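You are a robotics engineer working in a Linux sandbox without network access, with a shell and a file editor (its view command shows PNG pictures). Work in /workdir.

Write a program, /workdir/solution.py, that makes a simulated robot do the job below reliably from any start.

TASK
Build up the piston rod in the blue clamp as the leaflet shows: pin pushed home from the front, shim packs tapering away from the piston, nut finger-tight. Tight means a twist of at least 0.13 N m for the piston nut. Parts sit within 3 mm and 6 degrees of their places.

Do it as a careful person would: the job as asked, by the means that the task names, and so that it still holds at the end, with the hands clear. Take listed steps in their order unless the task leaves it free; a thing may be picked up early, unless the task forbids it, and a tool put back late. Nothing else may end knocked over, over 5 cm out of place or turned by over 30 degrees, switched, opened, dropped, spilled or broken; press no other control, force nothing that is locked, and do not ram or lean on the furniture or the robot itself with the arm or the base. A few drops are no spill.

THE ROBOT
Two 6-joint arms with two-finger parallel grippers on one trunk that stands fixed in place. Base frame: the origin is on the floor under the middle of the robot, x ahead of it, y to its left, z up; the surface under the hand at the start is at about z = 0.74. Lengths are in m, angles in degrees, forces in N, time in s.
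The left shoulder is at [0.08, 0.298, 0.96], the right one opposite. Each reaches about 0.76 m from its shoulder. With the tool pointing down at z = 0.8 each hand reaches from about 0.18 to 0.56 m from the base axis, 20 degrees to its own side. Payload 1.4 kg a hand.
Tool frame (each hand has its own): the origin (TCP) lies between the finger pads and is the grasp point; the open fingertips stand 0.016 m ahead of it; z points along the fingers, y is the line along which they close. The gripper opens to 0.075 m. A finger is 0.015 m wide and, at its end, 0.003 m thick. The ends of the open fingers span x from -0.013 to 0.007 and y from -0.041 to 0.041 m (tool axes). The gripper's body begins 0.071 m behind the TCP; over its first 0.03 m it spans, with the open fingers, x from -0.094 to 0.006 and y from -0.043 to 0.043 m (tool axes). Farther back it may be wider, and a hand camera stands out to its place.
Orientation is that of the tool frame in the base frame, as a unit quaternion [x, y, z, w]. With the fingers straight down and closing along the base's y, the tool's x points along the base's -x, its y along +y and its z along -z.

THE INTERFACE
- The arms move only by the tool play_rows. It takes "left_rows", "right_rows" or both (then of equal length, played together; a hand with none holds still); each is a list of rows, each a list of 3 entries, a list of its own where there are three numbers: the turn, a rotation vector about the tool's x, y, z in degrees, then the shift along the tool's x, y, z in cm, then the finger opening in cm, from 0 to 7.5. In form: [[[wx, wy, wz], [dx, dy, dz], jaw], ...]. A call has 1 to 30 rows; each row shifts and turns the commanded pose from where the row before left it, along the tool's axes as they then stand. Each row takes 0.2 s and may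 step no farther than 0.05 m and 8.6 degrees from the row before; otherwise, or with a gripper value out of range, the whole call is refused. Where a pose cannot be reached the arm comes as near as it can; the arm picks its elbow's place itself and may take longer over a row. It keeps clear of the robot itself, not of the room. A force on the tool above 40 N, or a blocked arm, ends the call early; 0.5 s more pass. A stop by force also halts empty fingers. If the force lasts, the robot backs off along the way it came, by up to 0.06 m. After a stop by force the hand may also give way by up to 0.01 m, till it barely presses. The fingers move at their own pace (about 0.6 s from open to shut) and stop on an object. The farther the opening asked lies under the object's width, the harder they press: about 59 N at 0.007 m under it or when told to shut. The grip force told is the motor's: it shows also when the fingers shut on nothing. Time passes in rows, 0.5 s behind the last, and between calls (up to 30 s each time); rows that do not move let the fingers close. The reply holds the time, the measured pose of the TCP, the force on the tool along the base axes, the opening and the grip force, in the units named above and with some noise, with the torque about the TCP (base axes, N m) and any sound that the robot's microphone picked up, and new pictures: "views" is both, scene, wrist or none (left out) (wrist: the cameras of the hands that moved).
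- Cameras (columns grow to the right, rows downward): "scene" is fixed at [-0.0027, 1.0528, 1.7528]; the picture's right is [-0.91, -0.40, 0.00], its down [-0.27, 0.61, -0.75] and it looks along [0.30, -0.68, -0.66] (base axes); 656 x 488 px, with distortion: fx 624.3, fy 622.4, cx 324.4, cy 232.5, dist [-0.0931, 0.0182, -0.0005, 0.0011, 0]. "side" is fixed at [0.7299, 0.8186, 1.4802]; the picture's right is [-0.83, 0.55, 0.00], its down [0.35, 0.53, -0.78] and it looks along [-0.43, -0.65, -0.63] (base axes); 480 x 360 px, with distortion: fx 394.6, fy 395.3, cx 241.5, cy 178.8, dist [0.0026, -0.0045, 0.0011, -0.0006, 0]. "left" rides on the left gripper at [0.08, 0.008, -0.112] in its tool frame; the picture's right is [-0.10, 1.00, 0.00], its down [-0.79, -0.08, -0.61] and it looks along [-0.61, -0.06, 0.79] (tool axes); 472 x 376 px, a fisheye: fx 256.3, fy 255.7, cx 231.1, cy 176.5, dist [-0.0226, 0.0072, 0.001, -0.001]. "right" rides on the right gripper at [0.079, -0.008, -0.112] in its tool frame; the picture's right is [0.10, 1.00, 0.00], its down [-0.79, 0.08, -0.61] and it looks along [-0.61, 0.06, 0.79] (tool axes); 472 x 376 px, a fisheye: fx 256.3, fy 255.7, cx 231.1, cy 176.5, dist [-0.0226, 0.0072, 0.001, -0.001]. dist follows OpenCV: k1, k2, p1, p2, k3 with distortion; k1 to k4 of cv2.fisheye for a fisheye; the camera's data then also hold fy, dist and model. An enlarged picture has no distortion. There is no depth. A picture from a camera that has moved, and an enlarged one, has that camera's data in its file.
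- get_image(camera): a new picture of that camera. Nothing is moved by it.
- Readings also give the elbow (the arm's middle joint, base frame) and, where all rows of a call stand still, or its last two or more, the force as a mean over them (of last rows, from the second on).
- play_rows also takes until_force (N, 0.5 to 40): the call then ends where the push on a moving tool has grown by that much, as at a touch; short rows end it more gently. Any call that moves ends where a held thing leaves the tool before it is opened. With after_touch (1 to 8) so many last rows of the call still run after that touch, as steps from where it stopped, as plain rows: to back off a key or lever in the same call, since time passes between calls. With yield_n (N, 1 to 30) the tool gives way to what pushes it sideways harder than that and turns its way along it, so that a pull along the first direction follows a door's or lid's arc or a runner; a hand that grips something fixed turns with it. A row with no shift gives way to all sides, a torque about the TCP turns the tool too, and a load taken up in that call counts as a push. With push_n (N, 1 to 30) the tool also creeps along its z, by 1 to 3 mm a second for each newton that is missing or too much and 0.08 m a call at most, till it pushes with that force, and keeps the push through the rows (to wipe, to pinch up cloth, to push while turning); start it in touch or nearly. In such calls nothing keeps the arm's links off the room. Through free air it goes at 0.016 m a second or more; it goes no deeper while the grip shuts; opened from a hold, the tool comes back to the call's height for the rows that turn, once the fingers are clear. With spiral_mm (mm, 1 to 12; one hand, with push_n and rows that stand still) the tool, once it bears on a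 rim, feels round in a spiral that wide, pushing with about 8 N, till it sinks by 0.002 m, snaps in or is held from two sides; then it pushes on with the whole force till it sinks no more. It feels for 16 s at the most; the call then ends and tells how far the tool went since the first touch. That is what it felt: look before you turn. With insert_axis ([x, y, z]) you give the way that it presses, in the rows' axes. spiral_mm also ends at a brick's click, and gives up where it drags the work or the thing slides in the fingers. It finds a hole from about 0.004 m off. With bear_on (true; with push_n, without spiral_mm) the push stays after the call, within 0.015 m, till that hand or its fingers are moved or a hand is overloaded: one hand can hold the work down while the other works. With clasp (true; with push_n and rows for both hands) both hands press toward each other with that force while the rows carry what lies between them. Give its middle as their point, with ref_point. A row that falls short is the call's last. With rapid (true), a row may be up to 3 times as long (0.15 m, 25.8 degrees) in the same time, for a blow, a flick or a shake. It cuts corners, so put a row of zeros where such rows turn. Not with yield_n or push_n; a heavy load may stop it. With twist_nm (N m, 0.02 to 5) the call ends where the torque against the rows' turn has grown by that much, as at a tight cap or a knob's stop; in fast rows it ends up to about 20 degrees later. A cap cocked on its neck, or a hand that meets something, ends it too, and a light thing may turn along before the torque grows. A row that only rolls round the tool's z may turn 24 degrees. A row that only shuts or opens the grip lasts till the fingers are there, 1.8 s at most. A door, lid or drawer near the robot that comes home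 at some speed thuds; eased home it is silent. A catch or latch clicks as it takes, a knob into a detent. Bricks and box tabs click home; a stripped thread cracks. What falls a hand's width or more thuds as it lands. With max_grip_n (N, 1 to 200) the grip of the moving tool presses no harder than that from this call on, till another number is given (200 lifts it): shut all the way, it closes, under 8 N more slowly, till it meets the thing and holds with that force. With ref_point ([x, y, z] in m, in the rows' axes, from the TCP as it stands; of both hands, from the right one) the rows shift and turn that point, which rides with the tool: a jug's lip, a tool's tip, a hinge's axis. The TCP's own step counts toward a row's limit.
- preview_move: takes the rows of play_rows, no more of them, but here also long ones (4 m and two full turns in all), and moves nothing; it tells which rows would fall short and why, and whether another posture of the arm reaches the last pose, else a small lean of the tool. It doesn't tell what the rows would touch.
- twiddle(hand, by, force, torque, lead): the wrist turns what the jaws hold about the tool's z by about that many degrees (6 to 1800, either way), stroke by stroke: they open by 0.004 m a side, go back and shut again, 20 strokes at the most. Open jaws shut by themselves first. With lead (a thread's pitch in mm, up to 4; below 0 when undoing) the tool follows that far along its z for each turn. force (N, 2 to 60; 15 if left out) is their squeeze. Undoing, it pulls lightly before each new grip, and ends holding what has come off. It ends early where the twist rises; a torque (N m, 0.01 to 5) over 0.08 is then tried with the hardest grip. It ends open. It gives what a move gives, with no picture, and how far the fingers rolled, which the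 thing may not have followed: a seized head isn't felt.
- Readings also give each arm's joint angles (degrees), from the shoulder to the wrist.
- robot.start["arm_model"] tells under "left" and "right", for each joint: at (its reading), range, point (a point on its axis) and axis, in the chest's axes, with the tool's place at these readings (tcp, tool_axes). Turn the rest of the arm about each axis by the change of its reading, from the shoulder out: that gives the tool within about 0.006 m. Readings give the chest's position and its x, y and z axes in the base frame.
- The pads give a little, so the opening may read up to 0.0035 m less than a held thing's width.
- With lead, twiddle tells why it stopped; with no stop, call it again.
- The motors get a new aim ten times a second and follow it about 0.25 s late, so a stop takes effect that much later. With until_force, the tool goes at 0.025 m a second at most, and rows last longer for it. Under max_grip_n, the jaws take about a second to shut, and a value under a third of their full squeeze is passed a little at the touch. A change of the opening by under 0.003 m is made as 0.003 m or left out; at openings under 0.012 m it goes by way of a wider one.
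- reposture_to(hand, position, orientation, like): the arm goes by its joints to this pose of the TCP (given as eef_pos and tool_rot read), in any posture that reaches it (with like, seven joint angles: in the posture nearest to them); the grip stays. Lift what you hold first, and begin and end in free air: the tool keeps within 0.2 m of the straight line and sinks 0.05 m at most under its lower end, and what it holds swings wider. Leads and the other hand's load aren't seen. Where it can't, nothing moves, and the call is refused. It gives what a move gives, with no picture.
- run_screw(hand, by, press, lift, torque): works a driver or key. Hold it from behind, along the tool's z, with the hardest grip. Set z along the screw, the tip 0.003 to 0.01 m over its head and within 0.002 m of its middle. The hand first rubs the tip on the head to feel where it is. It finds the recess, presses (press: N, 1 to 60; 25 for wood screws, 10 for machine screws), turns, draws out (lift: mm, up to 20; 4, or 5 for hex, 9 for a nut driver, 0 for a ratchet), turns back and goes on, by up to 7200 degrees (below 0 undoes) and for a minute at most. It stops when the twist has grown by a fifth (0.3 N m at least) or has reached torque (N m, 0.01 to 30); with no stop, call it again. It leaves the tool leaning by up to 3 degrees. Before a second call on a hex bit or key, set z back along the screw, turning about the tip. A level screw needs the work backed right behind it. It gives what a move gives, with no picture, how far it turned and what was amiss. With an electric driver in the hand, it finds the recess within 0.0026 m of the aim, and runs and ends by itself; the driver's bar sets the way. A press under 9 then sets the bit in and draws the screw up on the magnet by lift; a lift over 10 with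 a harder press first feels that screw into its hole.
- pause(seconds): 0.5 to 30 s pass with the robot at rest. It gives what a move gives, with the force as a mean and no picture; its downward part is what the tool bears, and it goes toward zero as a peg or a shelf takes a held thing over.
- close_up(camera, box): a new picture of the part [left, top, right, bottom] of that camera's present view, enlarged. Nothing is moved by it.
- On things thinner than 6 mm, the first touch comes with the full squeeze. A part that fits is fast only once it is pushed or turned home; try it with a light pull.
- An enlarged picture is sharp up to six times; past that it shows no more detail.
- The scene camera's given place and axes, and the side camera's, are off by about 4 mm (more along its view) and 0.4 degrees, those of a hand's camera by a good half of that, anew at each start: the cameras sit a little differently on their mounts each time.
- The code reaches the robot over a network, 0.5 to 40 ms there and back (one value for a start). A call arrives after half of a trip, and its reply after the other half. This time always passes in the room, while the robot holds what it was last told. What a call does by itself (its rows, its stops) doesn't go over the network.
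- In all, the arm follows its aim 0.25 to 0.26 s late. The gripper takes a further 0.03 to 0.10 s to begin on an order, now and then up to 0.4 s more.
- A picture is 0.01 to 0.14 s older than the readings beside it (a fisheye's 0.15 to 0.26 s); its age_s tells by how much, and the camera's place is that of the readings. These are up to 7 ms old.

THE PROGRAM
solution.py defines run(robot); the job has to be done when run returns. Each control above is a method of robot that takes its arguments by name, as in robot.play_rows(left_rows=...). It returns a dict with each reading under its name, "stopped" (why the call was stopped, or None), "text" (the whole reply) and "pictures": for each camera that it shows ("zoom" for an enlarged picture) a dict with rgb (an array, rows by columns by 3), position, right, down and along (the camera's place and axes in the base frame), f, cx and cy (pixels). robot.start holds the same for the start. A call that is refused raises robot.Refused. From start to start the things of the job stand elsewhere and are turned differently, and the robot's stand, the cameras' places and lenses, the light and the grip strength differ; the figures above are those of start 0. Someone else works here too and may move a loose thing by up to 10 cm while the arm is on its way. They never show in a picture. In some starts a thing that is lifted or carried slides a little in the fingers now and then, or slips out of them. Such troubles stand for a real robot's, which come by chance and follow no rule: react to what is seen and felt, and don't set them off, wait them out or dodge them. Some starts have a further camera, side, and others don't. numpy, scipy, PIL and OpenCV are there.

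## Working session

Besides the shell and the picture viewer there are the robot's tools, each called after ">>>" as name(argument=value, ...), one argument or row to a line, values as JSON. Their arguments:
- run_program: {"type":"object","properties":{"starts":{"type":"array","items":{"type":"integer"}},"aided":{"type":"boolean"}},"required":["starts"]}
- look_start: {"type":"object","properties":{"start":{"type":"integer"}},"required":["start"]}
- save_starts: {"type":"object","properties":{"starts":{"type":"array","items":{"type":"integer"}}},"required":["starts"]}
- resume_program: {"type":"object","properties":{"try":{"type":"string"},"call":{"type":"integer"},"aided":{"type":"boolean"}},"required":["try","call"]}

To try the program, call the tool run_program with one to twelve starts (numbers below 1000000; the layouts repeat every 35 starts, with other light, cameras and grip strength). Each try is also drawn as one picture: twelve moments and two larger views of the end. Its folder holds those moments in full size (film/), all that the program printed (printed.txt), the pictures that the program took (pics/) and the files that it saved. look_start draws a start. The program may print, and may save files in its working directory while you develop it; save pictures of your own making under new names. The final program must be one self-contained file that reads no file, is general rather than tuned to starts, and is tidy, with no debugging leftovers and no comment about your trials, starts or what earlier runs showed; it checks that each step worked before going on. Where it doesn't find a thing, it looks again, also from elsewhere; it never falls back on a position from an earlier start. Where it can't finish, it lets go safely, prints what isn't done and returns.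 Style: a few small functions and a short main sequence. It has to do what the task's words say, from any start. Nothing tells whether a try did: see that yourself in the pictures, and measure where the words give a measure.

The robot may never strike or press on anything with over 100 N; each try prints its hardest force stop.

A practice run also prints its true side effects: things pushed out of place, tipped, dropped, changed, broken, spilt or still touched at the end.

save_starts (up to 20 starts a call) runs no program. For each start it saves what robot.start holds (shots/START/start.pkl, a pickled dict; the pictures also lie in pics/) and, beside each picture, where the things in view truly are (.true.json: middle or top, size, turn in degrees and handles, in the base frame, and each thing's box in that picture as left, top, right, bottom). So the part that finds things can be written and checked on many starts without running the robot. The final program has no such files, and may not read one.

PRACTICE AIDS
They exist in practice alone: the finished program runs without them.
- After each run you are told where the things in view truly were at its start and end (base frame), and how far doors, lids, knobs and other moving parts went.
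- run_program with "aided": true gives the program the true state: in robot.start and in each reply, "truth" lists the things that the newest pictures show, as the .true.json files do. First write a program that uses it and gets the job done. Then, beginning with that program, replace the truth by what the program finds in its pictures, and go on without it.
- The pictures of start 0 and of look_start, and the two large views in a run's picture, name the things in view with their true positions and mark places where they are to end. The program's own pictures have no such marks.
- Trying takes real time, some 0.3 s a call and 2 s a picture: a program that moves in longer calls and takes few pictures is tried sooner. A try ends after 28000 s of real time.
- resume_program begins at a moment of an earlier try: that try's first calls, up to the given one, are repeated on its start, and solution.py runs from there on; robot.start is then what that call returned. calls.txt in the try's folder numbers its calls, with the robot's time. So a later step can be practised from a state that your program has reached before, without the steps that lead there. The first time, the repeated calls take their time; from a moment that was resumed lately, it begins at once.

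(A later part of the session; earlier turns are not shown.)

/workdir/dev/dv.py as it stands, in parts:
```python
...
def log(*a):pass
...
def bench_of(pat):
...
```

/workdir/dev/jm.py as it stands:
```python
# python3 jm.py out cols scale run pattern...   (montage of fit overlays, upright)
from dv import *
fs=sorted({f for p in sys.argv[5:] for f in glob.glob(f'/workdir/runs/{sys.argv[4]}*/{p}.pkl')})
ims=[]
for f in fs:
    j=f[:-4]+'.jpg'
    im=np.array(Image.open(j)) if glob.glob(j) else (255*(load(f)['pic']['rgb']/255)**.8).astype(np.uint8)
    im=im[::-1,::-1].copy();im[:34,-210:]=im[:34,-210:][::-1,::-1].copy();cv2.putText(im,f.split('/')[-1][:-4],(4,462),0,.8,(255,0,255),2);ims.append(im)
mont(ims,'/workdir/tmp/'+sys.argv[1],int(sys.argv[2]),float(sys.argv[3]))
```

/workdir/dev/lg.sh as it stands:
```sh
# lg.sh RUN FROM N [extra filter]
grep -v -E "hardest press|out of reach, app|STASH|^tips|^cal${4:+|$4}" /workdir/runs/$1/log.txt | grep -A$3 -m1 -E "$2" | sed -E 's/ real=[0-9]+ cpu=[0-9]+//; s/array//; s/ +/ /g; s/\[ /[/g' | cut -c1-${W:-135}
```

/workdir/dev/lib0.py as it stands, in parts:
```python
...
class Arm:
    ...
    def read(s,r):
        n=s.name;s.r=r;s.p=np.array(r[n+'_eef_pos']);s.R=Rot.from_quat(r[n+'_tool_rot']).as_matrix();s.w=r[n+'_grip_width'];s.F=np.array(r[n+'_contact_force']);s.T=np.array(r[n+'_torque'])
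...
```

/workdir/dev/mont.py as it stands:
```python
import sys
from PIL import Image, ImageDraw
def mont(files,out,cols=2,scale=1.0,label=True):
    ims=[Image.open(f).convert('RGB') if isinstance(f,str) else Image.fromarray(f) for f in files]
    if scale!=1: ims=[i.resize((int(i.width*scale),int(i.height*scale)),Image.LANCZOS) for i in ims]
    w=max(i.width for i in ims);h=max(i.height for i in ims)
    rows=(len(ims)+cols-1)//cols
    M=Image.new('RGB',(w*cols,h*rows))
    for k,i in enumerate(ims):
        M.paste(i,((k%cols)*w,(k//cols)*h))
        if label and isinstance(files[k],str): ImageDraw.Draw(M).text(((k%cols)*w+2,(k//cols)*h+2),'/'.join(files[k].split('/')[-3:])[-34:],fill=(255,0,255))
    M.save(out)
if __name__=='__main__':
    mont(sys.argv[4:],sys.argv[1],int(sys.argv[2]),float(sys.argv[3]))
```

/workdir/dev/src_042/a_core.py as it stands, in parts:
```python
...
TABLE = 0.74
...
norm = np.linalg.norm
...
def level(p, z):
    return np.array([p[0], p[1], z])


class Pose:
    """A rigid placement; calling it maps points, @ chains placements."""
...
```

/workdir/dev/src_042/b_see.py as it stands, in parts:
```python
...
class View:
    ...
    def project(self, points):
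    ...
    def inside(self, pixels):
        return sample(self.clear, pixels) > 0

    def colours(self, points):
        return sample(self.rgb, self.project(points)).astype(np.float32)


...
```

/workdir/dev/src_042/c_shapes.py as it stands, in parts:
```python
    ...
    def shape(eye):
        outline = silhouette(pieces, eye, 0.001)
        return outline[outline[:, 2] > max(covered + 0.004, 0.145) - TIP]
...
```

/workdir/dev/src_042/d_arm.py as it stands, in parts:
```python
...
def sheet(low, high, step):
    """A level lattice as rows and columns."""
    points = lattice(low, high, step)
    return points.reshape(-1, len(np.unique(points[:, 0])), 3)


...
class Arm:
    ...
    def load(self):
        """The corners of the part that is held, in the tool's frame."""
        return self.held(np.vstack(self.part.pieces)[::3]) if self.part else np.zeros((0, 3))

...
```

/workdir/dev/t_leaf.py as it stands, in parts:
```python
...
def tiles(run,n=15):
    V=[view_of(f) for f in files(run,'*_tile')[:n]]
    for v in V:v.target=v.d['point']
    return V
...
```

```bash
cd /workdir; grep -h -E "^ grip" runs/04[012]_*/log.txt | grep -v -E "w 0\.0[1-9]" | wc -l; for r in runs/04[012]_*; do grep -E -A8 "^ (plan|move)" $r/log.txt | grep -E "^ (plan|move|grip)" | awk -v r=$r '/plan|move/{p=$0; n=0} /grip/{ if (p ~ / 0\.75[0-9]*\] \[/ && p !~ /rod/) {print substr(r,6), $0}}' ; done | sed -E 's/ +/ /g; s/\[ /[/g' | cut -c1-110 | awk '{print}' | grep -v -E "w 0\.016[0-9]" | head -70
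```

```text
20
040_start10 grip #1033 err [-0.1 -1.8 -2.1] rot [-2.2 -1.5 -0.7] F [-1. 1.7 1.9] w 0.0211 22.6
040_start14 grip #448 err [0.1 -0.5 -1.7] rot [-1. -2. -0.2] F [-0.8 0.2 4.2] w 0.0367 22.6
040_start14 grip #498 err [0.2 0.1 -0.8] rot [-0.6 -0.7 0. ] F [0. 0.5 -0.1] w 0.0447 23.2
040_start14 grip #568 err [0. -0.4 -0.4] rot [-0.2 0. 0.2] F [0.7 -0.4 0. ] w 0.0445 21.7
040_start14 grip #634 err [-1.1 0.7 -2.4] rot [0. -0.1 -0.2] F [-1.2 0. 0.1] w 0.0221 10.8
040_start15 grip #349 err [-0.7 -0.7 -1. ] rot [0. -0.1 0.1] F [-0.2 0.5 -0.4] w 0.0445 22.0
040_start15 grip #421 err [-1. -0.6 -0.7] rot [0.3 -0.3 -0.1] F [0.3 0. -0.3] w 0.0448 20.8
040_start15 grip #542 err [2.1 -0.2 -2. ] rot [0.8 -2.2 -0.2] F [-0.9 -0.2 3.1] w 0.0289 22.1
040_start15 grip #598 err [-0.3 -0.2 0.8] rot [0.1 0.1 0.2] F [7.1 2. 20.9] w 0.0391 20.7
040_start15 grip #632 err [-0.1 -0.1 -0.2] rot [0.1 -0.2 0.2] F [0.5 -0.5 0.4] w 0.0395 20.3
040_start15 grip #726 err [0.2 -0.2 -0.2] rot [0. -0.1 -0.5] F [0. -0.3 1.3] w 0.0391 26.4
040_start15 grip #1096 err [3.6 -2.8 -2. ] rot [-1.5 -2.3 -0.3] F [-0.9 0. 2.3] w 0.0194 19.9
040_start16 grip #473 err [-0.2 0.1 -0.5] rot [0. 0.2 -0.3] F [-0.6 -0.2 0.2] w 0.027 20.4
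040_start2 grip #331 err [-1.8 1.1 -0.4] rot [0.3 0.5 0.1] F [-2.1 1.1 1.7] w 0.0448 22.2
040_start5 grip #326 err [-0.5 -0.5 -0.2] rot [-0.1 0.2 0.2] F [-0.5 -0.1 0.6] w 0.0395 22.4
041_start45 grip #359 err [0.1 0.2 0. ] rot [0. 0.2 -0.1] F [-0.5 -0.5 -0.2] w 0.0448 22.3
041_start45 grip #411 err [-0.7 0.5 -0.2] rot [0.2 -0.1 -0. ] F [-0.2 0. 0.2] w 0.0395 22.6
041_start45 grip #462 err [-0.1 -0.1 0.1] rot [-0.1 -0.4 -0.2] F [-0.2 0.2 0.3] w 0.0224 8.3
041_start45 grip #682 err [-0.4 -0.9 -0.3] rot [0.1 -0.2 -0.1] F [-0.1 -1.3 0.5] w 0.027 20.6
041_start45 grip #859 err [2.2 -0.3 0.7] rot [0. -0.1 -0.3] F [-0.8 0.3 0.6] w 0.0391 22.0
041_start46 grip #386 err [0.2 0.5 -0.2] rot [0. 0.2 -0.1] F [0.4 -0.4 -0.1] w 0.0448 21.5
041_start46 grip #433 err [0.2 -0. 0.3] rot [0.1 0.2 0.3] F [-0.2 0.6 -0.1] w 0.0394 23.7
041_start46 grip #487 err [0.4 0.4 0. ] rot [0.2 -0.2 0.4] F [0. -0.2 0.3] w 0.023 7.9
041_start46 grip #693 err [0.1 0.1 -0.8] rot [0.2 0. -0.1] F [0. 0.4 -0.6] w 0.0269 22.9
041_start46 grip #863 err [0.4 -0.3 0.3] rot [-0.2 -0. -0.2] F [-1. -0.7 -0.1] w 0.0394 21.9
041_start47 grip #335 err [0. 0.1 -1.2] rot [-0.1 -0. 0. ] F [1. 0.1 0.5] w 0.0448 23.0
041_start47 grip #382 err [0.1 -1. -0.5] rot [-0.2 0.2 -0.2] F [-0.1 1.2 0.1] w 0.0394 24.1
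041_start47 grip #428 err [1.3 0.4 -0.4] rot [0.2 -0.1 -0.1] F [-0.3 -0.3 0.4] w 0.0238 6.2
041_start47 grip #617 err [1. 1.8 0.9] rot [0.3 -0. 0.1] F [-0.3 -1.3 0.9] w 0.027 22.8
041_start47 grip #780 err [0.3 0.2 -0.9] rot [0.4 0.2 -0. ] F [-0.4 -0.2 -0.2] w 0.0394 24.9
041_start48 grip #363 err [-0.5 0.7 1. ] rot [0. 0.3 -0.1] F [-0.8 -0.7 0.5] w 0.0445 21.1
041_start48 grip #412 err [0.2 0.2 -0.3] rot [0.3 0.3 -0.1] F [0.9 0.5 1.2] w 0.0392 20.6
041_start48 grip #439 err [-0. -0.1 0.7] rot [0. 0. 0.1] F [0.1 0.4 0. ] w 0.0395 21.5
041_start48 grip #493 err [0.1 0.2 -0.7] rot [0. 0.3 0.1] F [1.2 0.4 -0.1] w 0.0232 5.3
041_start48 grip #648 err [-0.4 -0.3 -1. ] rot [0.2 -0.1 -0.1] F [0.2 0.2 0.2] w 0.0269 21.4
041_start48 grip #832 err [0.1 -0.8 -0.7] rot [0.2 0.1 0.1] F [-0.1 0.3 -0.9] w 0.0395 21.7
041_start49 grip #377 err [0.3 0. -0.6] rot [-0.2 -0.2 -0.1] F [0.3 0.7 0.8] w 0.0446 22.9
041_start49 grip #428 err [-1. 0. -0.5] rot [-0. 0.5 -0. ] F [-0.9 -0.2 -0.3] w 0.0396 24.0
041_start49 grip #478 err [-0.6 -0.3 -0.3] rot [-0.1 0. -0.2] F [-0.7 1.1 -0.2] w 0.022 8.7
041_start49 grip #604 err [-0.2 0.3 0. ] rot [-0.3 -0.1 0. ] F [0.6 -0.5 0.3] w 0.022 11.8
041_start49 grip #662 err [0.5 -0.2 0.2] rot [0.1 0.1 0. ] F [0.2 0.1 -0.2] w 0.027 21.2
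041_start49 grip #836 err [-1.8 -0.2 -0.4] rot [0.1 0.4 -0. ] F [0.3 0.4 -0.3] w 0.0392 21.2
041_start49 grip #1117 err [3.4 0. -1.6] rot [-0.1 -2.4 -0.2] F [-2.3 0.9 2.1] w 0.018 21.5
041_start49 grip #1304 err [0.8 0.6 -1.9] rot [-0.1 -1.9 0.2] F [-1.1 0.5 4.3] w 0.018 22.1
041_start49 grip #1863 err [1.1 -0.5 -0.9] rot [-0.1 -0.3 0.2] F [0.3 0.1 0. ] w 0.0187 21.9
041_start49 grip #1870 err [2.1 -0.5 -1. ] rot [-0.1 -0.4 -0.1] F [-0.7 -0.1 1.5] w 0.0187 22.0
041_start49 grip #1885 err [0.1 -0.1 2. ] rot [0.1 -0.1 -0. ] F [0.1 1.3 0.8] w 0.0187 22.2
041_start49 grip #1986 err [-0.4 0. -0.5] rot [0.1 -0.3 0.4] F [0.6 0.1 -0.6] w 0.0187 21.9
041_start49 grip #1992 err [1.2 -0.5 -1.2] rot [0.1 -0.1 0. ] F [-0.5 -0.4 -0.1] w 0.0187 22.0
041_start49 grip #2005 err [0.8 0. 1.2] rot [-0.2 -0.1 0.1] F [0.1 0.6 0.8] w 0.0187 21.9
041_start49 grip #2075 err [-0.4 0.1 0.1] rot [0.1 0.3 0.5] F [-0.8 0.7 -0.1] w 0.0187 22.3
041_start49 grip #2089 err [-0.6 0.1 -1.4] rot [0. 0.2 -0. ] F [-0.5 0. 0.7] w 0.0187 22.2
041_start49 grip #2104 err [0.2 -0.3 2.7] rot [-0.1 -0.2 0.4] F [-0.9 -0.6 0. ] w 0.0187 22.6
041_start49 grip #2184 err [0.4 -0.1 0.1] rot [0.1 -0.1 0.2] F [-0.4 0.3 -0.8] w 0.0187 21.3
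041_start49 grip #2191 err [1.9 -0.7 -0.7] rot [-0. -0.6 -0. ] F [0. 0.1 0.1] w 0.0187 22.8
041_start49 grip #2204 err [1.3 -0.1 3.1] rot [-0. -0.3 -0.4] F [-0.4 -0.5 0.5] w 0.0187 21.8
041_start49 grip #2278 err [0.1 0.5 -1. ] rot [-0.3 -0.2 0.4] F [-0.1 -0.2 0.6] w 0.0187 21.1
041_start49 grip #2285 err [0.9 0.1 -1.4] rot [0. -0.3 0.2] F [0. -1.2 0.5] w 0.0187 22.1
041_start49 grip #2297 err [-1.8 0.6 0.2] rot [-0.1 0.2 -0.2] F [-0.8 0.6 0.1] w 0.0187 22.0
041_start49 grip #2378 err [-0.1 0.7 0.5] rot [-0.3 0.2 0.5] F [-0.1 -0.9 0.4] w 0.0187 21.6
041_start49 grip #2386 err [0.9 -0.2 -1.4] rot [0.1 -0.7 0.2] F [0.7 0.6 -0.4] w 0.0187 22.3
041_start49 grip #2399 err [0.7 -0.5 3.4] rot [-0.1 -0.5 -0.4] F [-0.9 -0.6 -0.2] w 0.0187 22.0
041_start49 grip #2475 err [0.2 0.9 -1. ] rot [0.1 -0.3 0.9] F [-0.6 0.2 -0.2] w 0.0187 21.9
041_start49 grip #2485 err [-0.5 0.3 -1.2] rot [0.1 0.4 -0.1] F [-1.3 0.1 0.1] w 0.0187 22.2
041_start49 grip #2494 err [-0.4 0.2 1.9] rot [0. 0.1 -0.1] F [1. 0.3 0.2] w 0.0187 22.4
041_start49 grip #2570 err [0.2 1. -0.9] rot [0. 0. 0.2] F [1.1 -0.8 0.3] w 0.0187 22.3
041_start49 grip #2578 err [0.3 -0.1 -1.2] rot [-0. -0.1 0.2] F [-0.8 -0.3 0.3] w 0.0187 23.1
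041_start49 grip #2589 err [0.2 0. 2.2] rot [-0.2 -0.1 -0.2] F [-0.2 -0.1 -0.9] w 0.0187 23.0
041_start49 grip #2665 err [0.4 0.7 -1. ] rot [0.2 -0.2 -0.1] F [-0.2 0.9 -0.3] w 0.0187 22.1
041_start49 grip #2671 err [0.6 0.6 -1.5] rot [0. -0.3 0.1] F [-2.9 0.6 0. ] w 0.0187 21.3
```

```bash
cd /workdir; ls runs/042_start59/ | grep -E "^07[6-9]|^09[01]" | grep jpg | tr '\n' ' '; ls runs/042_start59/film | head -20; grep -E "^survey|leaflet" runs/042_start59/log.txt | cut -c1-400 | head -5; python3 dev/jm.py a.jpg 4 0.6 042_start59 '076[5-9]*' '077[0-9]*' '089[0-9]*'
```

```text
0766_near.jpg 0769_near.jpg 0773_smallblueshims_sight.jpg 0780_smallblueshims_sight.jpg 0797_smallblueshims_sight.jpg 0908_smallblueshims_sight.jpg 00_0s.png
01_50s.png
02_98s.png
03_170s.png
04_260s.png
05_397s.png
06_607s.png
07_791s.png
08_980s.png
09_1147s.png
10_1418s.png
11_1692s.png
leaflet 0.07180498982506756 [210.   -3.5   0. ][0.  0.  4.4]
survey #102 t=110 real=357 cpu=56 missing [] {}
survey #763 t=756 real=1191 cpu=93 missing [] {}
survey #877 t=891 real=1469 cpu=117 missing [] {'large blue shims': [0.445, -0.418, 0.762], 'large silver shims': [0.48, -0.322, 0.762], 'medium silver shims': [0.385, -0.286, 0.762], 'small silver shims': [0.574, -0.358, 0.762], 'nut washer': [0.449, -0.258, 0.762]}
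survey #983 t=1020 real=1601 cpu=138 missing [] {}
```

View /workdir/tmp/a.jpg

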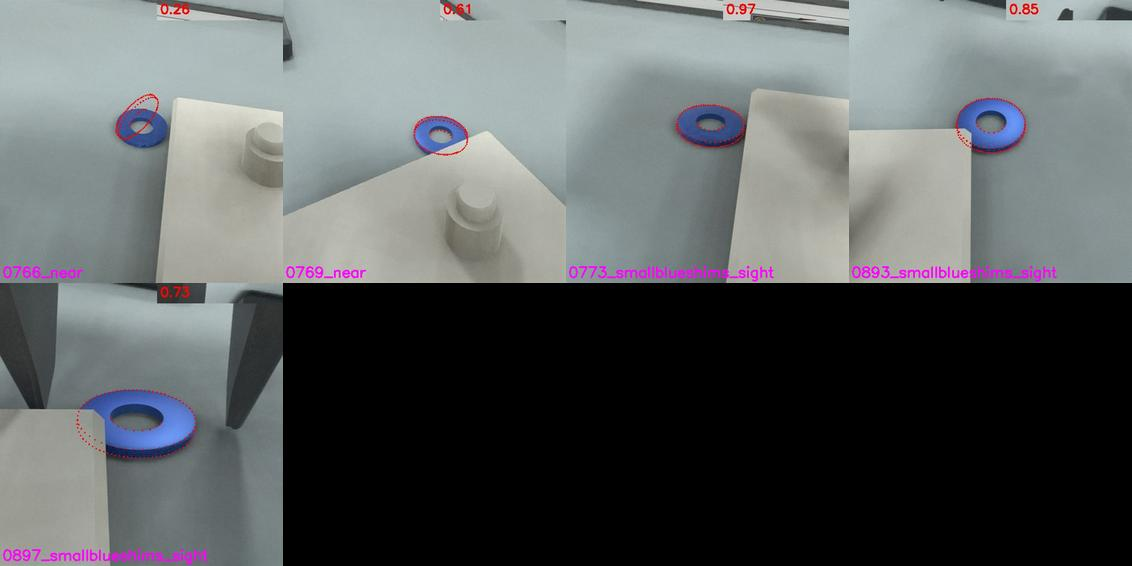

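View /workdir/runs/042_start59/film/07_791s.png

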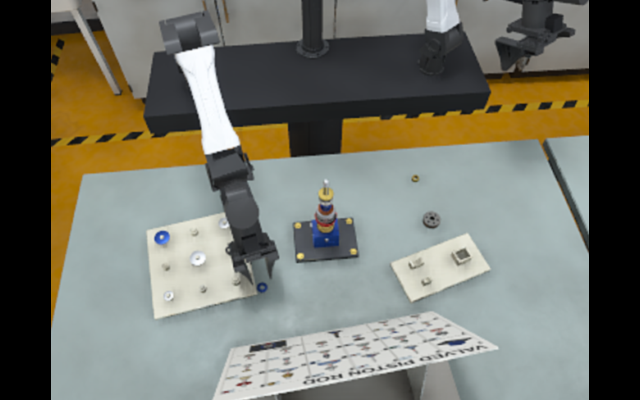

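```bash
cd /workdir; python3 - <<'E'
import json,glob,numpy as np,cv2
for d in sorted(glob.glob('shots/*'))[:35:3]:
    T={}
    for f in glob.glob(d+'/pics/*.true.json'):
        j=json.load(open(f))
        for t in (j if isinstance(j,list) else j.get('things',j.get('truth',[]))): T[t['name'],tuple(np.round(t.get('centre',t.get('top',[0]*3)),2))]=t
    B=[t for t in T.values() if 'board' in t['name'] or 'peg' in t['name'] or 'tray' in t['name'] or 'holder' in t['name'] or 'stand' in t['name']]
    print(d,[(t['name'],t['size'],t.get('centre'),t.get('turn')) for t in B][:3] if B else [t['name'] for t in T.values()])
    P=np.array([t['centre'][:2] for t in T.values() if 'centre' in t and .76<t['centre'][2]<.7655 and t['size'][2]<.005])
    if len(P)>2: print('   pegs',len(P),np.round(np.hstack(cv2.minAreaRect(np.float32(P))),3))
E
```

```text
shots/0 ['eyed piston rod', 'clamp pin', 'bump washer', 'bump rubber', 'end cover', 'seal head', 'rod seal', 'seal keeper', 'top-out spring', 'spring collar', 'stop plate', 'small shim pack', 'large shim pack', 'banded piston', 'large shim pack', 'medium shim pack']
   pegs 7 [ 0.47  -0.207  0.145  0.145 35.676]
shots/11 ['eyed piston rod', 'clamp pin', 'bump washer', 'bump rubber', 'end cover', 'seal head', 'rod seal', 'seal keeper', 'top-out spring', 'spring collar', 'stop plate', 'small shim pack', 'large shim pack', 'banded piston', 'large shim pack', 'medium shim pack']
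   pegs 7 [ 0.453 -0.278  0.144  0.145 84.012]
shots/14 ['eyed piston rod', 'clamp pin', 'bump washer', 'bump rubber', 'end cover', 'seal head', 'rod seal', 'seal keeper', 'top-out spring', 'spring collar', 'stop plate', 'small shim pack', 'large shim pack', 'banded piston', 'large shim pack', 'medium shim pack']
   pegs 7 [ 0.465 -0.183  0.145  0.144 88.409]
shots/17 ['eyed piston rod', 'clamp pin', 'bump washer', 'bump rubber', 'end cover', 'seal head', 'rod seal', 'seal keeper', 'top-out spring', 'spring collar', 'stop plate', 'small shim pack', 'large shim pack', 'banded piston', 'large shim pack', 'medium shim pack']
   pegs 7 [ 0.457 -0.121  0.144  0.144 82.826]
shots/2 ['eyed piston rod', 'clamp pin', 'bump washer', 'bump rubber', 'end cover', 'seal head', 'rod seal', 'seal keeper', 'top-out spring', 'spring collar', 'stop plate', 'small shim pack', 'large shim pack', 'banded piston', 'large shim pack', 'medium shim pack']
   pegs 7 [ 0.464 -0.161  0.145  0.145 30.486]
shots/22 ['eyed piston rod', 'clamp pin', 'bump washer', 'bump rubber', 'end cover', 'seal head', 'rod seal', 'seal keeper', 'top-out spring', 'spring collar', 'stop plate', 'small shim pack', 'large shim pack', 'banded piston', 'large shim pack', 'medium shim pack']
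   pegs 7 [ 0.354 -0.352  0.144  0.143 67.011]
shots/25 ['eyed piston rod', 'clamp pin', 'bump washer', 'bump rubber', 'end cover', 'seal head', 'rod seal', 'seal keeper', 'top-out spring', 'spring collar', 'stop plate', 'small shim pack', 'large shim pack', 'banded piston', 'large shim pack', 'medium shim pack']
   pegs 7 [ 0.409 -0.142  0.143  0.145 66.28 ]
shots/28 ['eyed piston rod', 'clamp pin', 'bump washer', 'bump rubber', 'end cover', 'seal head', 'rod seal', 'seal keeper', 'top-out spring', 'spring collar', 'stop plate', 'small shim pack', 'large shim pack', 'banded piston', 'large shim pack', 'medium shim pack']
   pegs 7 [ 0.458 -0.209  0.144  0.145  4.797]
shots/30 ['eyed piston rod', 'clamp pin', 'bump washer', 'bump rubber', 'end cover', 'seal head', 'rod seal', 'seal keeper', 'top-out spring', 'spring collar', 'stop plate', 'small shim pack', 'large shim pack', 'banded piston', 'large shim pack', 'medium shim pack']
   pegs 7 [ 0.515 -0.159  0.144  0.144 15.186]
shots/33 ['eyed piston rod', 'clamp pin', 'bump washer', 'bump rubber', 'end cover', 'seal head', 'rod seal', 'seal keeper', 'top-out spring', 'spring collar', 'stop plate', 'small shim pack', 'large shim pack', 'banded piston', 'large shim pack', 'medium shim pack']
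   pegs 7 [ 0.518 -0.25   0.144  0.144  0.796]
shots/36 ['eyed piston rod', 'clamp pin', 'bump washer', 'bump rubber', 'end cover', 'seal head', 'rod seal', 'seal keeper', 'top-out spring', 'spring collar', 'stop plate', 'small shim pack', 'large shim pack', 'banded piston', 'large shim pack', 'medium shim pack']
   pegs 7 [ 0.356 -0.298  0.145  0.145  5.947]
shots/6 ['eyed piston rod', 'clamp pin', 'bump washer', 'bump rubber', 'end cover', 'seal head', 'rod seal', 'seal keeper', 'top-out spring', 'spring collar', 'stop plate', 'small shim pack', 'large shim pack', 'banded piston', 'large shim pack', 'medium shim pack']
   pegs 7 [ 0.395 -0.24   0.145  0.144 87.614]
```

```bash
cd /workdir/dev; cat dv.py | cut -c1-200; cat t_leaf.py | cut -c1-200 | head -30
```

```text
import glob,pickle,sys,time
from PIL import Image
DEBUG=[]
TAG=['']
def log(*a):pass
def now():return ''
def show(*a):pass
def fmt(P): return str((P.p*1000).round(1))+str(turn_of(P.R).round(1))
exec(''.join(open(f).read() for f in sorted(glob.glob('/workdir/dev/src/*.py'))).replace('#~ ',''))
from mont import mont
np.set_printoptions(precision=4,suppress=True,linewidth=200)
def load(n):
    d=pickle.load(open(n if n.startswith('/') else '/workdir/runs/'+n+'.pkl','rb'))
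    if 'pic' in d and d['pic']['rgb'].ndim<3:d['pic']['rgb']=cv2.imdecode(d['pic']['rgb'],1)
    return d
def drawn(view,*pairs):
    im=(255*(view.rgb/255)**.75).astype(np.uint8)
    for k,(shape,pose) in enumerate(pairs):
        for u in traced(view,shape,pose)[1]:cv2.circle(im,(int(u[0]*16),int(u[1]*16)),15,[(255,0,0),(0,255,0),(255,255,0)][k%3],-1,shift=4)
    return im

def view_of(n):
    d=load(n);v=View(d['pic'],Pose(*d['cam']));v.d=d;v.tool=Pose(*d['tool'])
    if 'clear' in d:v.clear=np.unpackbits(d['clear'])[:v.clear.size].reshape(v.clear.shape)
    return v
def files(run,pat): return sorted(glob.glob(f'/workdir/runs/{run}/{pat}.pkl') or glob.glob(f'/workdir/runs/{run}*/{pat}.pkl'))
def measure(v,shape,pose,w=3):
    pts,px,nn=traced(v,shape,pose);st=np.arange(-w,w+.01,.25)
    e=contrast(v,px[:,None]+st[:,None]*nn[:,None],nn[:,None]*.7);k=e.argmax(1)
    return st[k],e.max(1),px
def multi(views,make,x0,pose0,scale,rigid=False,its=6,w0=8,tilt=.3):
    """fits shape parameters x and one pose per view (or one for all)"""
    x=np.array(x0,float);poses=list(pose0);n=len(x)
    for w in np.geomspace(w0,1.5,its):
        rows=[];rhs=[]
        for i,v in enumerate(views):
            sh=make(x);pts,px,nn=traced(v,sh,poses[i]);g,c,_=measure(v,sh,poses[i],w);wt=np.clip((c-.15)/.5,0,1)/(1+(g/(.5*w))**2)*(abs(g)<w-.3)
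            J=np.zeros((len(px),n+6*len(views)))
            for k in range(n):
                y=x.copy();y[k]+=.15;p2,q2,n2=traced(v,make(y),poses[i]);j=np.argmin(norm(px[:,None]-q2[None],axis=-1)+20*(1-abs(nn@n2.T)),1)
                J[:,k]=np.clip(((q2[j]-px)*(n2[j]*np.sign((n2[j]*nn).sum(1))[:,None]+nn)/2).sum(1)/.15,-20,20)
            P=poses[i];mv=[np.cross(a,pts-P.p)*np.pi/180 for a in np.eye(3)]+list(np.eye(3)*.001);o=n+(0 if rigid else 6*i)
            J[:,o:o+6]=np.array([((v.project(pts+1e-3*m)-px)*nn).sum(1)*1e3 for m in mv]).T
            rows.append(J*wt[:,None]);rhs.append(g*wt)
        A=np.vstack(rows);b=np.concatenate(rhs);D=np.r_[1/np.array(scale,float),np.tile([1/tilt,1/tilt,.1,.05,.05,.05],len(views))]
        d=np.linalg.lstsq(np.vstack([A,np.diag(D)]),np.r_[b,D*np.r_[np.array(x0)-x,np.zeros(6*len(views))]],rcond=None)[0];x=x+d[:n]
        for i in range(len(views)):
            e=d[n+(0 if rigid else 6*i):][:6];poses[i]=Pose(poses[i].p+e[3:]*.001,turn(e[:3])@poses[i].R)
    return x,poses,np.sqrt(np.mean((b-A@d)**2))
def bench_of(pat):
    e,n,L=pickle.load(open(glob.glob('/workdir/runs/'+pat)[0],'rb'));seen={}
    def dec(o):
        if isinstance(o,tuple) and len(o)==4 and isinstance(o[0],str) and o[0]=='@':
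            if o[2] not in seen:
                x=seen[o[2]]=object.__new__(globals()[o[1]]);x.__dict__.update({k:dec(v) for k,v in o[3].items()})
            return seen[o[2]]
        if isinstance(o,tuple) and len(o)==2 and isinstance(o[0],str) and o[0]=='%':return {dec(k):dec(v) for k,v in o[1]}
        if isinstance(o,(list,tuple)):return type(o)(dec(v) for v in o)
        return o
    b=dec(e);b.__dict__.setdefault("leaflet",b.clamp+EX*.2)
    for a,l in zip(b.arms,L):a.lens=l
    return b
from dv import *
def tiles(run,n=15):
    V=[view_of(f) for f in files(run,'*_tile')[:n]]
    for v in V:v.target=v.d['point']
    return V
def mosaic(V,f=lambda v,pts,soft:soft**2-4):
    G=np.zeros((1000,700,3));W=np.zeros((1000,700))
    for v in V:
        pts,soft,seen=overhead(v,TABLE);i=((pts[...,1]+.5)/CELL).astype(int).clip(0,999);j=((pts[...,0]-.1)/CELL).astype(int).clip(0,699)
        w=seen/(.01+norm((pts-v.target)[...,:2],axis=-1));m=w>W[i,j];G[i[m],j[m]]=f(v,pts,soft)[m];W[i[m],j[m]]=w[m]
    return cv2.dilate(G.clip(0,255).astype(np.uint8),np.ones((2,2))).transpose(1,0,2)[::-1,::-1]
if __name__=='__main__':mont([mosaic(tiles(r)) for r in sys.argv[1:]],'/workdir/tmp/a.jpg',3,.45)
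```

```bash
cd /workdir/dev; cat > t_board.py <<'E'
from t_leaf import *
ims=[]
for r in ('042_start59','042_start61','042_start57','042_start65'):
    b=bench_of(r+'/state_rod.pk');B=b.stands['board'][0];V=tiles(r)
    g=sheet([-.15,-.15,TABLE+.01],[.15,.15,TABLE+.01],.001);P=Pose(level(B.pose.p,0),B.pose.R)(g)
    best=np.full(g.shape[:2],9.);im=np.zeros(g.shape,np.uint8)
    for v in V:
        d=np.where(v.inside(v.project(P)),norm((P-v.target)[...,:2],axis=-1),9);m=d<best;im[m]=v.colours(P)[m];best[m]=d[m]
    im=(255*(im/255)**2).astype(np.uint8)
    h=(B.half*1000).astype(int);cv2.rectangle(im,(150-h[0],150-h[1]),(150+h[0],150+h[1]),(255,0,0),1);ims.append(im);print(B.half)
mont(ims,'/workdir/tmp/a.jpg',4,1)
E
python3 t_board.py
```

```text
[0.1035 0.1028]
[0.1032 0.1017]
[0.1019 0.1035]
[0.1041 0.1021]
```

View /workdir/tmp/a.jpg

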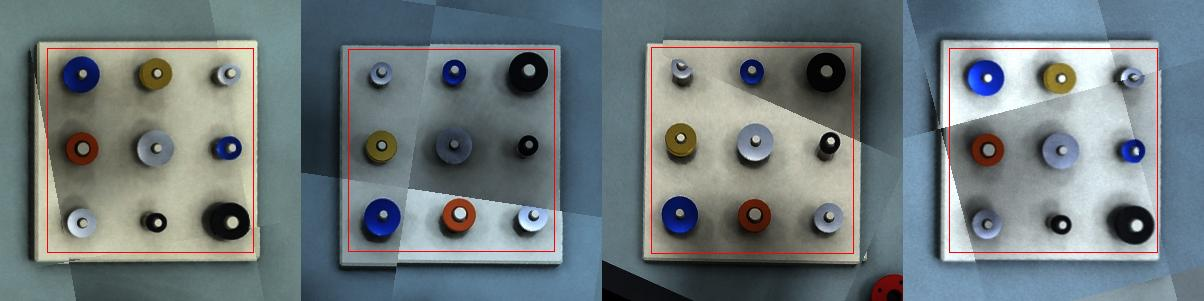

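```bash
cd /workdir; W=130 bash dev/lg.sh 042_start65 '== small silver' 50 'hover|narrow|mark' | head -48; echo; W=130 bash dev/lg.sh 042_start65 '== bump washer' 16 'hover|narrow|mark'
```

```text
== small silver shims 0 #943 t=920
 plan right lean 56 56 [2. 47. 105. -22. 31. -24.] [43. 43. 60. 21. 0. -0.] [0.5883 -0.2139 0.7725] [0.5227 0.1245 0.9883]
 sight [2.1 -2.7 -4.7][-0.2 -0.3 0.9] 0.78 col 0.3
 sight [-0.5 0.7 -0.7][0.3 -0.1 1. ] 0.76 col 1.1
 grip #954 err [0.1 0.4 -0.3] rot [-0.1 -0.4 0.5] F [-0.3 0.2 0.9] w 0.02 21.3
 in hand [7.4 2.1 0.2][0.1 0.8 0. ] 0.91
 in hand [0.3 -1.9 0. ][-0.1 -0. 0. ] 1.0
 slid left 8.0 #982 err [-1.2 0.1 3.3] rot [0.6 -0.6 0.4] F [-1.4 -1.8 -0.1] w 0.02 20.6
 in hand [-0.2 0.1 -0.2][-0.5 -0. 0. ] 0.85
 in hand [0.1 0.2 0. ][0.3 0.1 0. ] 0.88
 slid left 7.9 #1006 err [-0.9 -1.1 -0.9] rot [0.6 -0.3 0.1] F [-1.3 -2. -0.6] w 0.02 20.9
 in hand [0. 0.1 -0.1][-0.3 0. 0. ] 0.87
 in hand [0. -0.4 0. ][0.2 -0. 0. ] 0.91
 slid left 8.1 #1030 err [-1.7 -3.7 -0.9] rot [0.3 -0.1 -0. ] F [-2.8 -2.6 -0.3] w 0.02 21.0
 in hand [0.2 0.1 -0.2][-0.5 0. 0. ] 0.86
 in hand [0.1 0.2 0. ][0.1 0.1 0. ] 0.85
 slid left 8.0 #1055 err [-1.1 -1.7 -0.9] rot [0.2 -0.4 0. ] F [-2.1 -0.2 -0.7] w 0.02 20.9
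TROUBLE it caught on its way in #1059 t=1046
== small silver shims 1 #1059 t=1046
 down #1072 err [0.5 0.7 3.9] rot [0.2 -0.3 0.1] F [-0.5 -0.2 0.7] w 0.02 20.8
survey #1122 t=1109 missing [] {'small silver shims': [0.571, -0.226, 0.762]}
 plan right lean 56 56 [2. 43. 117. -32. 21. -15.] [43. 43. 59. 22. 0. 0.] [0.5639 -0.2301 0.7725] [0.5238 0.1263 0.9876]
 sight [7.9 -6.9 -15.7][-0.4 0.3 -0.3] 0.66 col 0.4
 sight [1.9 1.6 -1.5][-0.4 0.2 9.7] 0.67 col 0.9
 grip #1143 err [4.1 0.4 4.9] rot [-0.4 1.9 -0.3] F [0.3 -0.4 1.3] w 0.0 9.3
 sight [-8.3 0.2 -0.6][0.1 -0.9 0.1] 0.79 col 0.6
 grip #1157 err [5.9 1.5 4.6] rot [-0.8 2. -0. ] F [0.7 0.4 2.7] w 0.0 7.3
 sight [-9.1 -8.2 3.7][0.3 0.4 2.7] 0.74 col 1.0
 grip #1179 err [-2.2 0.3 0.4] rot [0. -1.4 -0. ] F [0.7 -0.2 3.6] w 0.0198 20.9
 in hand [1.2 -0.1 -4.2][-0.6 -1.3 0. ] 0.93
 in hand [-0.5 -0.8 -0.1][0.1 -0.8 -0.1] 0.74
 slid left -1.1 #1208 err [-0.8 -0. -15.6] rot [-0.1 0.2 0.1] F [-0.3 -1.4 0.4] w 0.0198 20.6
 seat [-1.4 0.8 2.2][1.1 -0.5 -0.3] 0.83
== nut washer 0 #1212 t=1193
 plan left lean 45 45 [-42. 53. 85. -4. -0. 0.] [-20. 19. 90. 26. -0. 0.] [0.484 -0.0864 0.7738] [0.5217 0.1352 0.9891]
 sight [2.2 4.4 0.3][-0.2 -0.5 -2.4] 0.94 col 1.6
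 sight [-1. 0.1 0.2][-0.1 -0.2 1.2] 0.95 col 2.1
 grip #1226 err [1.3 -0.5 1.8] rot [-0.2 -0. -0.5] F [0.2 -0.2 -0.3] w 0.0179 20.4
 in hand [0.9 0. 1.5][0.1 0.1 0.3] 0.95
 in hand [0. 0. 0.][0. -0.1 -0.4] 0.97
 slid left -0.8 #1247 err [0.3 -0.1 -8.5] rot [-0.2 -0.5 0.1] F [0.3 -1. -0.1] w 0.0181 20.9
 seat [0.5 -0.8 -0.7][-0.4 0. 0.2] 0.8
== nut 0 #1251 t=1234
 plan left lean 45 45 [4. 37. 125. -27. -5. 5.] [-20. 18. 89. 28. 0. -0.] [0.5044 0.3246 0.7583] [0.5212 0.1353 0.996 ]
 sight [0.4 1.3 -0.9][-0.4 -0.5 1.2] 0.97 col 0.7
 sight [-0.4 -0.9 -0.4][0.3 -0. 0.2] 0.93 col 1.7
 grip #1260 err [1.7 1.1 0.7] rot [0.1 -0.5 -0.2] F [1. 0. 0.2] w 0.0162 26.1
 in hand [-0.6 0.6 -0. ][0.1 0.3 -0. ] 0.89

== bump washer 0 #233 t=258
 plan left lean 45 45 [-36. 63. 66. 6. 0. -0.] [-20. 19. 90. 26. 0. -0.] [0.5569 -0.0677 0.7735] [0.5213 0.134 0.9885]
 sight [-0.5 2.9 0.4][0.5 -1.1 0.1] 0.93 col 1.1
 sight [-0.7 -0.1 0.1][0.1 -0.1 -1.9] 1.0 col 2.2
 grip #242 err [0.6 -0.4 -0.6] rot [0.2 0.2 -0.2] F [-0.8 0.6 0.4] w 0.0368 26.1
 in hand [1.5 -0. -2.2][-1.5 -18.4 -0.5] 0.92
 in hand [-0.1 0. 0.1][-0. -0. 0.8] 0.94
 slid left 1.1 #272 err [0.8 -0.2 -6.9] rot [-0.1 -0.4 -0.3] F [1.2 -0.3 0.5] w 0.0368 22.7
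 slid left -0.1 #288 err [0.3 -0.3 -39.6] rot [-0.3 -0.2 0.2] F [0.4 0.7 0.6] w 0.0368 22.8
 !#289 play_rows {'max_grip_n': 200} STOP None ['heard: thud']
 seat [1.3 -0.6 -1.4][0.2 0.1 -0.1] 0.78
== bump rubber 0 #292 t=310
 plan left lean 45 45 [-10. 19. 162. -42. -20. 21.] [-20. 18. 88. 28. 0. -0.] [0.3315 0.2122 0.7613] [0.5205 0.1346 0.9989]
 sight [0.4 0.7 -0.9][0.1 -0.1 -1.9] 0.89 col 1.5
 sight [0.3 -1.5 0.1][-0.1 -0.3 0.2] 0.81 col 1.7
 grip #301 err [-0.1 0.7 -1. ] rot [0.3 0.2 0.1] F [1.1 0.9 0.4] w 0.0336 7.8
 in hand [-0.2 -0.2 0.1][0.1 0.2 1.5] 0.71
```

```bash
cd /workdir; W=130 bash dev/lg.sh 042_start61 '== rod seal' 32 'narrow|mark'
```

```text
== rod seal 0 #459 t=499
 plan right lean 45 45 [32. 62. 72. 1. -0. 0.] [42. 34. 66. 35. 0. -0.] [0.5767 0.0268 0.7583] [0.4749 0.0772 0.9946]
 sight [3.3 2.2 -2.7][-0.2 -0.3 -0.3] 0.95 col 1.0
 sight [-0.3 0.5 -0.2][-0. -0.3 0. ] 0.89 col 1.5
 grip #469 err [2.5 1.4 1.5] rot [0.2 -0.3 0.2] F [-0.7 0.1 -0.2] w 0.0237 5.9
 in hand [-0.6 -0.3 0.2][-0.3 0.3 0.1] 0.76
 in hand [0. 0. -0.][0.1 0. -0.3] 0.8
 hover #486 err [-0.1 0. 2.4] rot [-0.5 0.3 0. ] F [0.4 0.1 0.8] w 0.0237 6.2
 slid left -3.7 #489 err [-0.2 -0.4 -11.7] rot [-0.5 0.4 0.1] F [-0.3 0.7 0.4] w 0.0254 7.5
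 hover #495 err [-0.7 0. 1.9] rot [-0.1 -0.3 0.1] F [0.9 0.9 -0.3] w 0.0254 8.0
 slid left 0.3 #512 err [-1.4 0.2 -57.3] rot [0.3 -0.4 0.4] F [-0.3 -0.9 -0.5] w 0.0254 8.4
 seat [-1.3 1. 0.2][-0.3 1.2 0.4] 0.5
 seat [-1.1 -1.7 0.7][-0.4 0.4 0.2] 0.55
TROUBLE it does not sit right #520 t=571
== rod seal 1 #520 t=571
survey #568 t=616 missing [] {}
 look left 0.24 35 0
 look right 0.24 35 0
 seek w 0.52 [0.52 -0.1162 0.75 ] 2 score 0.22 (([0.5142, -0.122 , 0.7656]), 'tilt 21') #575 t=649
 look right 0.24 35 0
 look left 0.32 35 -50
 seek w 0.00 [0.5828 0.0337 0.7416] 2 score 0.22 (([0.5882, 0.025 , 0.8023]), 'tilt 11') #582 t=666
 look left 0.24 35 0
 look left 0.24 35 50
 seek w 0.25 [0.6027 0.436 0.75 ] 2 score 0.25 (([0.6037, 0.4262, 0.7539]), 'tilt 67') #588 t=678
 look left 0.24 35 0
 look left 0.24 35 50
 seek w 0.46 [0.52 0.3234 0.75 ] 2 score 0.37 (([0.4982, 0.3102, 0.8114]), 'tilt 87') #594 t=690
 look left 0.24 35 0
 look right 0.24 35 0
 seek w 0.23 [0.4388 0.083 0.75 ] 2 score 0.27 (([0.452 , 0.0936, 0.7522]), 'tilt 47') #601 t=707
 look left 0.24 35 0
 look left 0.24 35 50
```

```bash
cd /workdir; python3 - <<'E'
import re,glob,collections
S=collections.defaultdict(list)
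for f in sorted(glob.glob('runs/039_*/log.txt')+glob.glob('runs/04[12]_*/log.txt')):
    part=None;first=True
    for l in open(f):
        if l.startswith('== '):part=re.match(r'== (.*) \d+ #',l)[1];first=True
        if l.startswith(' seat') and first:S[part].append(float(l.split()[-1]));first=False
for p,v in S.items():print('%-20s'%p,sorted(v)[:9],'med',sorted(v)[len(v)//2],len(v))
E
W=130 bash dev/lg.sh 042_start61 '== rod seal 1' 60 'narrow|mark|look|seek' | head -14; python3 dev/jm.py a.jpg 5 0.5 042_start65 '09[4-7]*' '098*' '099*hand*'
```

```text
rod                  [0.69, 0.72, 0.72, 0.72, 0.72, 0.74, 0.74, 0.76, 0.77] med 0.8 34
pin                  [0.57, 0.64, 0.66, 0.68, 0.68, 0.68, 0.69, 0.7, 0.73] med 0.86 34
bump washer          [0.77, 0.78, 0.79, 0.79, 0.8, 0.8, 0.8, 0.8, 0.8] med 0.84 34
bump rubber          [0.81, 0.82, 0.83, 0.83, 0.83, 0.83, 0.83, 0.83, 0.83] med 0.85 34
end cover            [0.84, 0.84, 0.85, 0.86, 0.87, 0.87, 0.87, 0.87, 0.87] med 0.89 34
seal head            [0.22, 0.79, 0.81, 0.81, 0.82, 0.82, 0.82, 0.82, 0.83] med 0.84 35
rod seal             [0.5, 0.59, 0.59, 0.68, 0.68, 0.69, 0.69, 0.7, 0.7] med 0.73 35
seal keeper          [0.82, 0.87, 0.88, 0.88, 0.88, 0.88, 0.88, 0.89, 0.89] med 0.9 34
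spring               [0.58, 0.61, 0.64, 0.64, 0.66, 0.66, 0.66, 0.67, 0.67] med 0.72 33
spring collar        [0.26, 0.38, 0.75, 0.79, 0.84, 0.86, 0.86, 0.86, 0.87] med 0.88 35
stop plate           [0.88, 0.88, 0.89, 0.89, 0.89, 0.89, 0.89, 0.89, 0.9] med 0.91 34
small blue shims     [0.7, 0.75, 0.79, 0.79, 0.8, 0.81, 0.81, 0.81, 0.82] med 0.84 34
large blue shims     [0.78, 0.81, 0.81, 0.81, 0.83, 0.84, 0.84, 0.85, 0.85] med 0.89 34
piston               [0.74, 0.76, 0.77, 0.77, 0.78, 0.78, 0.79, 0.8, 0.8] med 0.82 34
large silver shims   [0.77, 0.79, 0.8, 0.8, 0.81, 0.82, 0.82, 0.84, 0.84] med 0.87 34
medium silver shims  [0.42, 0.65, 0.68, 0.71, 0.72, 0.73, 0.73, 0.73, 0.74] med 0.78 34
small silver shims   [0.68, 0.7, 0.71, 0.72, 0.74, 0.75, 0.75, 0.75, 0.77] med 0.8 34
nut washer           [0.3, 0.33, 0.38, 0.7, 0.72, 0.75, 0.77, 0.79, 0.79] med 0.83 36
nut                  [0.27, 0.77, 0.85, 0.86, 0.87, 0.87, 0.88, 0.88, 0.88] med 0.91 34
== rod seal 1 #520 t=571
survey #568 t=616 missing [] {}
survey #656 t=784 missing [] {}
 seat [-1.1 -0.9 0.7][-0.6 0.6 -0.3] 0.59
== seal keeper 0 #698 t=895
 plan left lean 45 45 [-53. 49. 94. -7. -8. 9.] [-27. 12. 98. 25. 0. -0.] [0.3745 -0.1533 0.7738] [0.4745 0.0898 0.9888]
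 sight [6.6 3.2 2.9][-0.1 -0.7 -0.4] 0.95 col 0.9
 sight [-0.6 1.5 -0.1][0. -0.3 -0.5] 0.92 col 2.3
 grip #712 err [-0.5 0.3 -0.8] rot [0.2 -0.1 -0.1] F [0.4 0.9 0.7] w 0.0309 21.9
 in hand [0. -0. 0.6][-0.1 0.1 -0.9] 0.89
 in hand [-0.1 -0. 0. ][-0. -0. -0.3] 0.95
 hover #730 err [0.1 0.6 1.3] rot [-0.2 0.4 -0.1] F [-0.5 -0.8 -0.2] w 0.0309 21.4
 slid left -1.9 #734 err [-0.5 0.5 -9.9] rot [-0.3 0.2 -0.1] F [-1.5 0.6 0.4] w 0.0309 22.1
 hover #738 err [-0.4 0.2 1.4] rot [-0.3 0.3 0. ] F [-0.5 -0.4 1.2] w 0.0309 21.3
```

View /workdir/tmp/a.jpg

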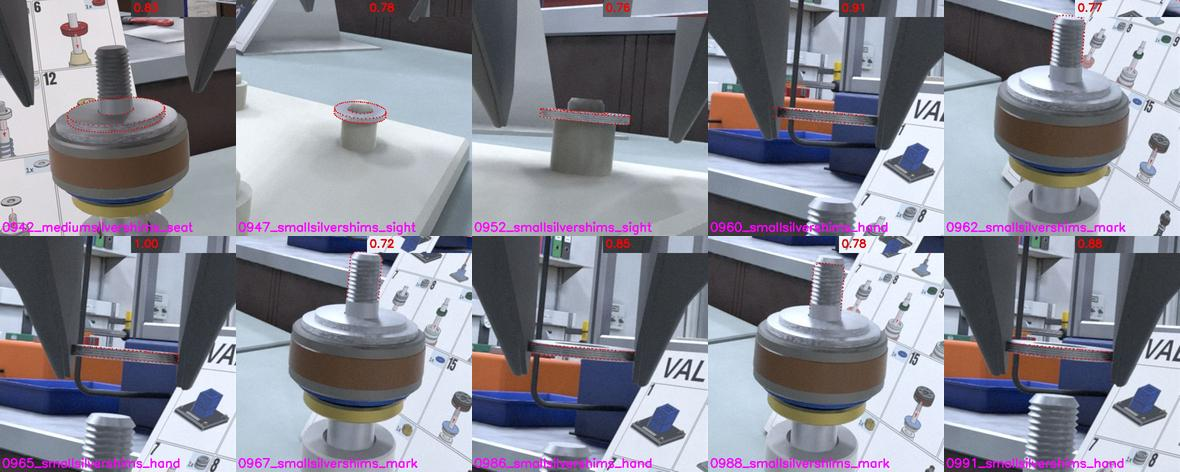

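```bash
cd /workdir; python3 - <<'E'
import re,glob,collections
import numpy as np
n=collections.Counter()
for f in sorted(glob.glob('runs/039_*/log.txt')+glob.glob('runs/04[012]_*/log.txt')):
    part=None;L=open(f).read().split('\n');lean=''
    for i,l in enumerate(L):
        if l.startswith('== '):part=re.match(r'== (.*) \d+ #',l)[1]
        if l.startswith(' plan'):lean=l.split()[4]
        if l.startswith(' in hand') and part!='rod':
            v=[float(x) for x in re.findall(r'-?\d+\.?\d*',l)]
            if max(abs(v[0]),abs(v[1]))>2.6 or abs(v[2])>4.5 or max(map(abs,v[3:5]))>7:
                nx=[x for x in L[i+1:i+9] if x.startswith((' slid','TROUBLE'))]
                print(f[5:8],f[14:-8],part[:12],lean,'W' if L[i-1].startswith(' narrow') else '-',v[:5],v[6],'|',nx and nx[0][:15])
E
```

```text
039 38 large blue s 45 W [0.7, 0.2, 5.5, 0.0, 3.3] 0.59 |  slid left -0.2
040 15 large silver 30 - [3.3, 0.1, -1.0, 0.1, -0.5] 0.85 |  slid left 20.3
041 55 rod seal 45 W [7.4, -1.3, -3.3, 0.4, 14.1] 0.58 |  slid left 0.4 
041 55 rod seal 45 W [-6.9, 1.5, 1.6, 0.7, -6.7] 0.69 |  slid left 0.4 
042 65 bump washer 45 W [1.5, -0.0, -2.2, -1.5, -18.4] 0.92 |  slid left 1.1 
042 65 small silver 56 W [7.4, 2.1, 0.2, 0.1, 0.8] 0.91 |  slid left 8.0 
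```

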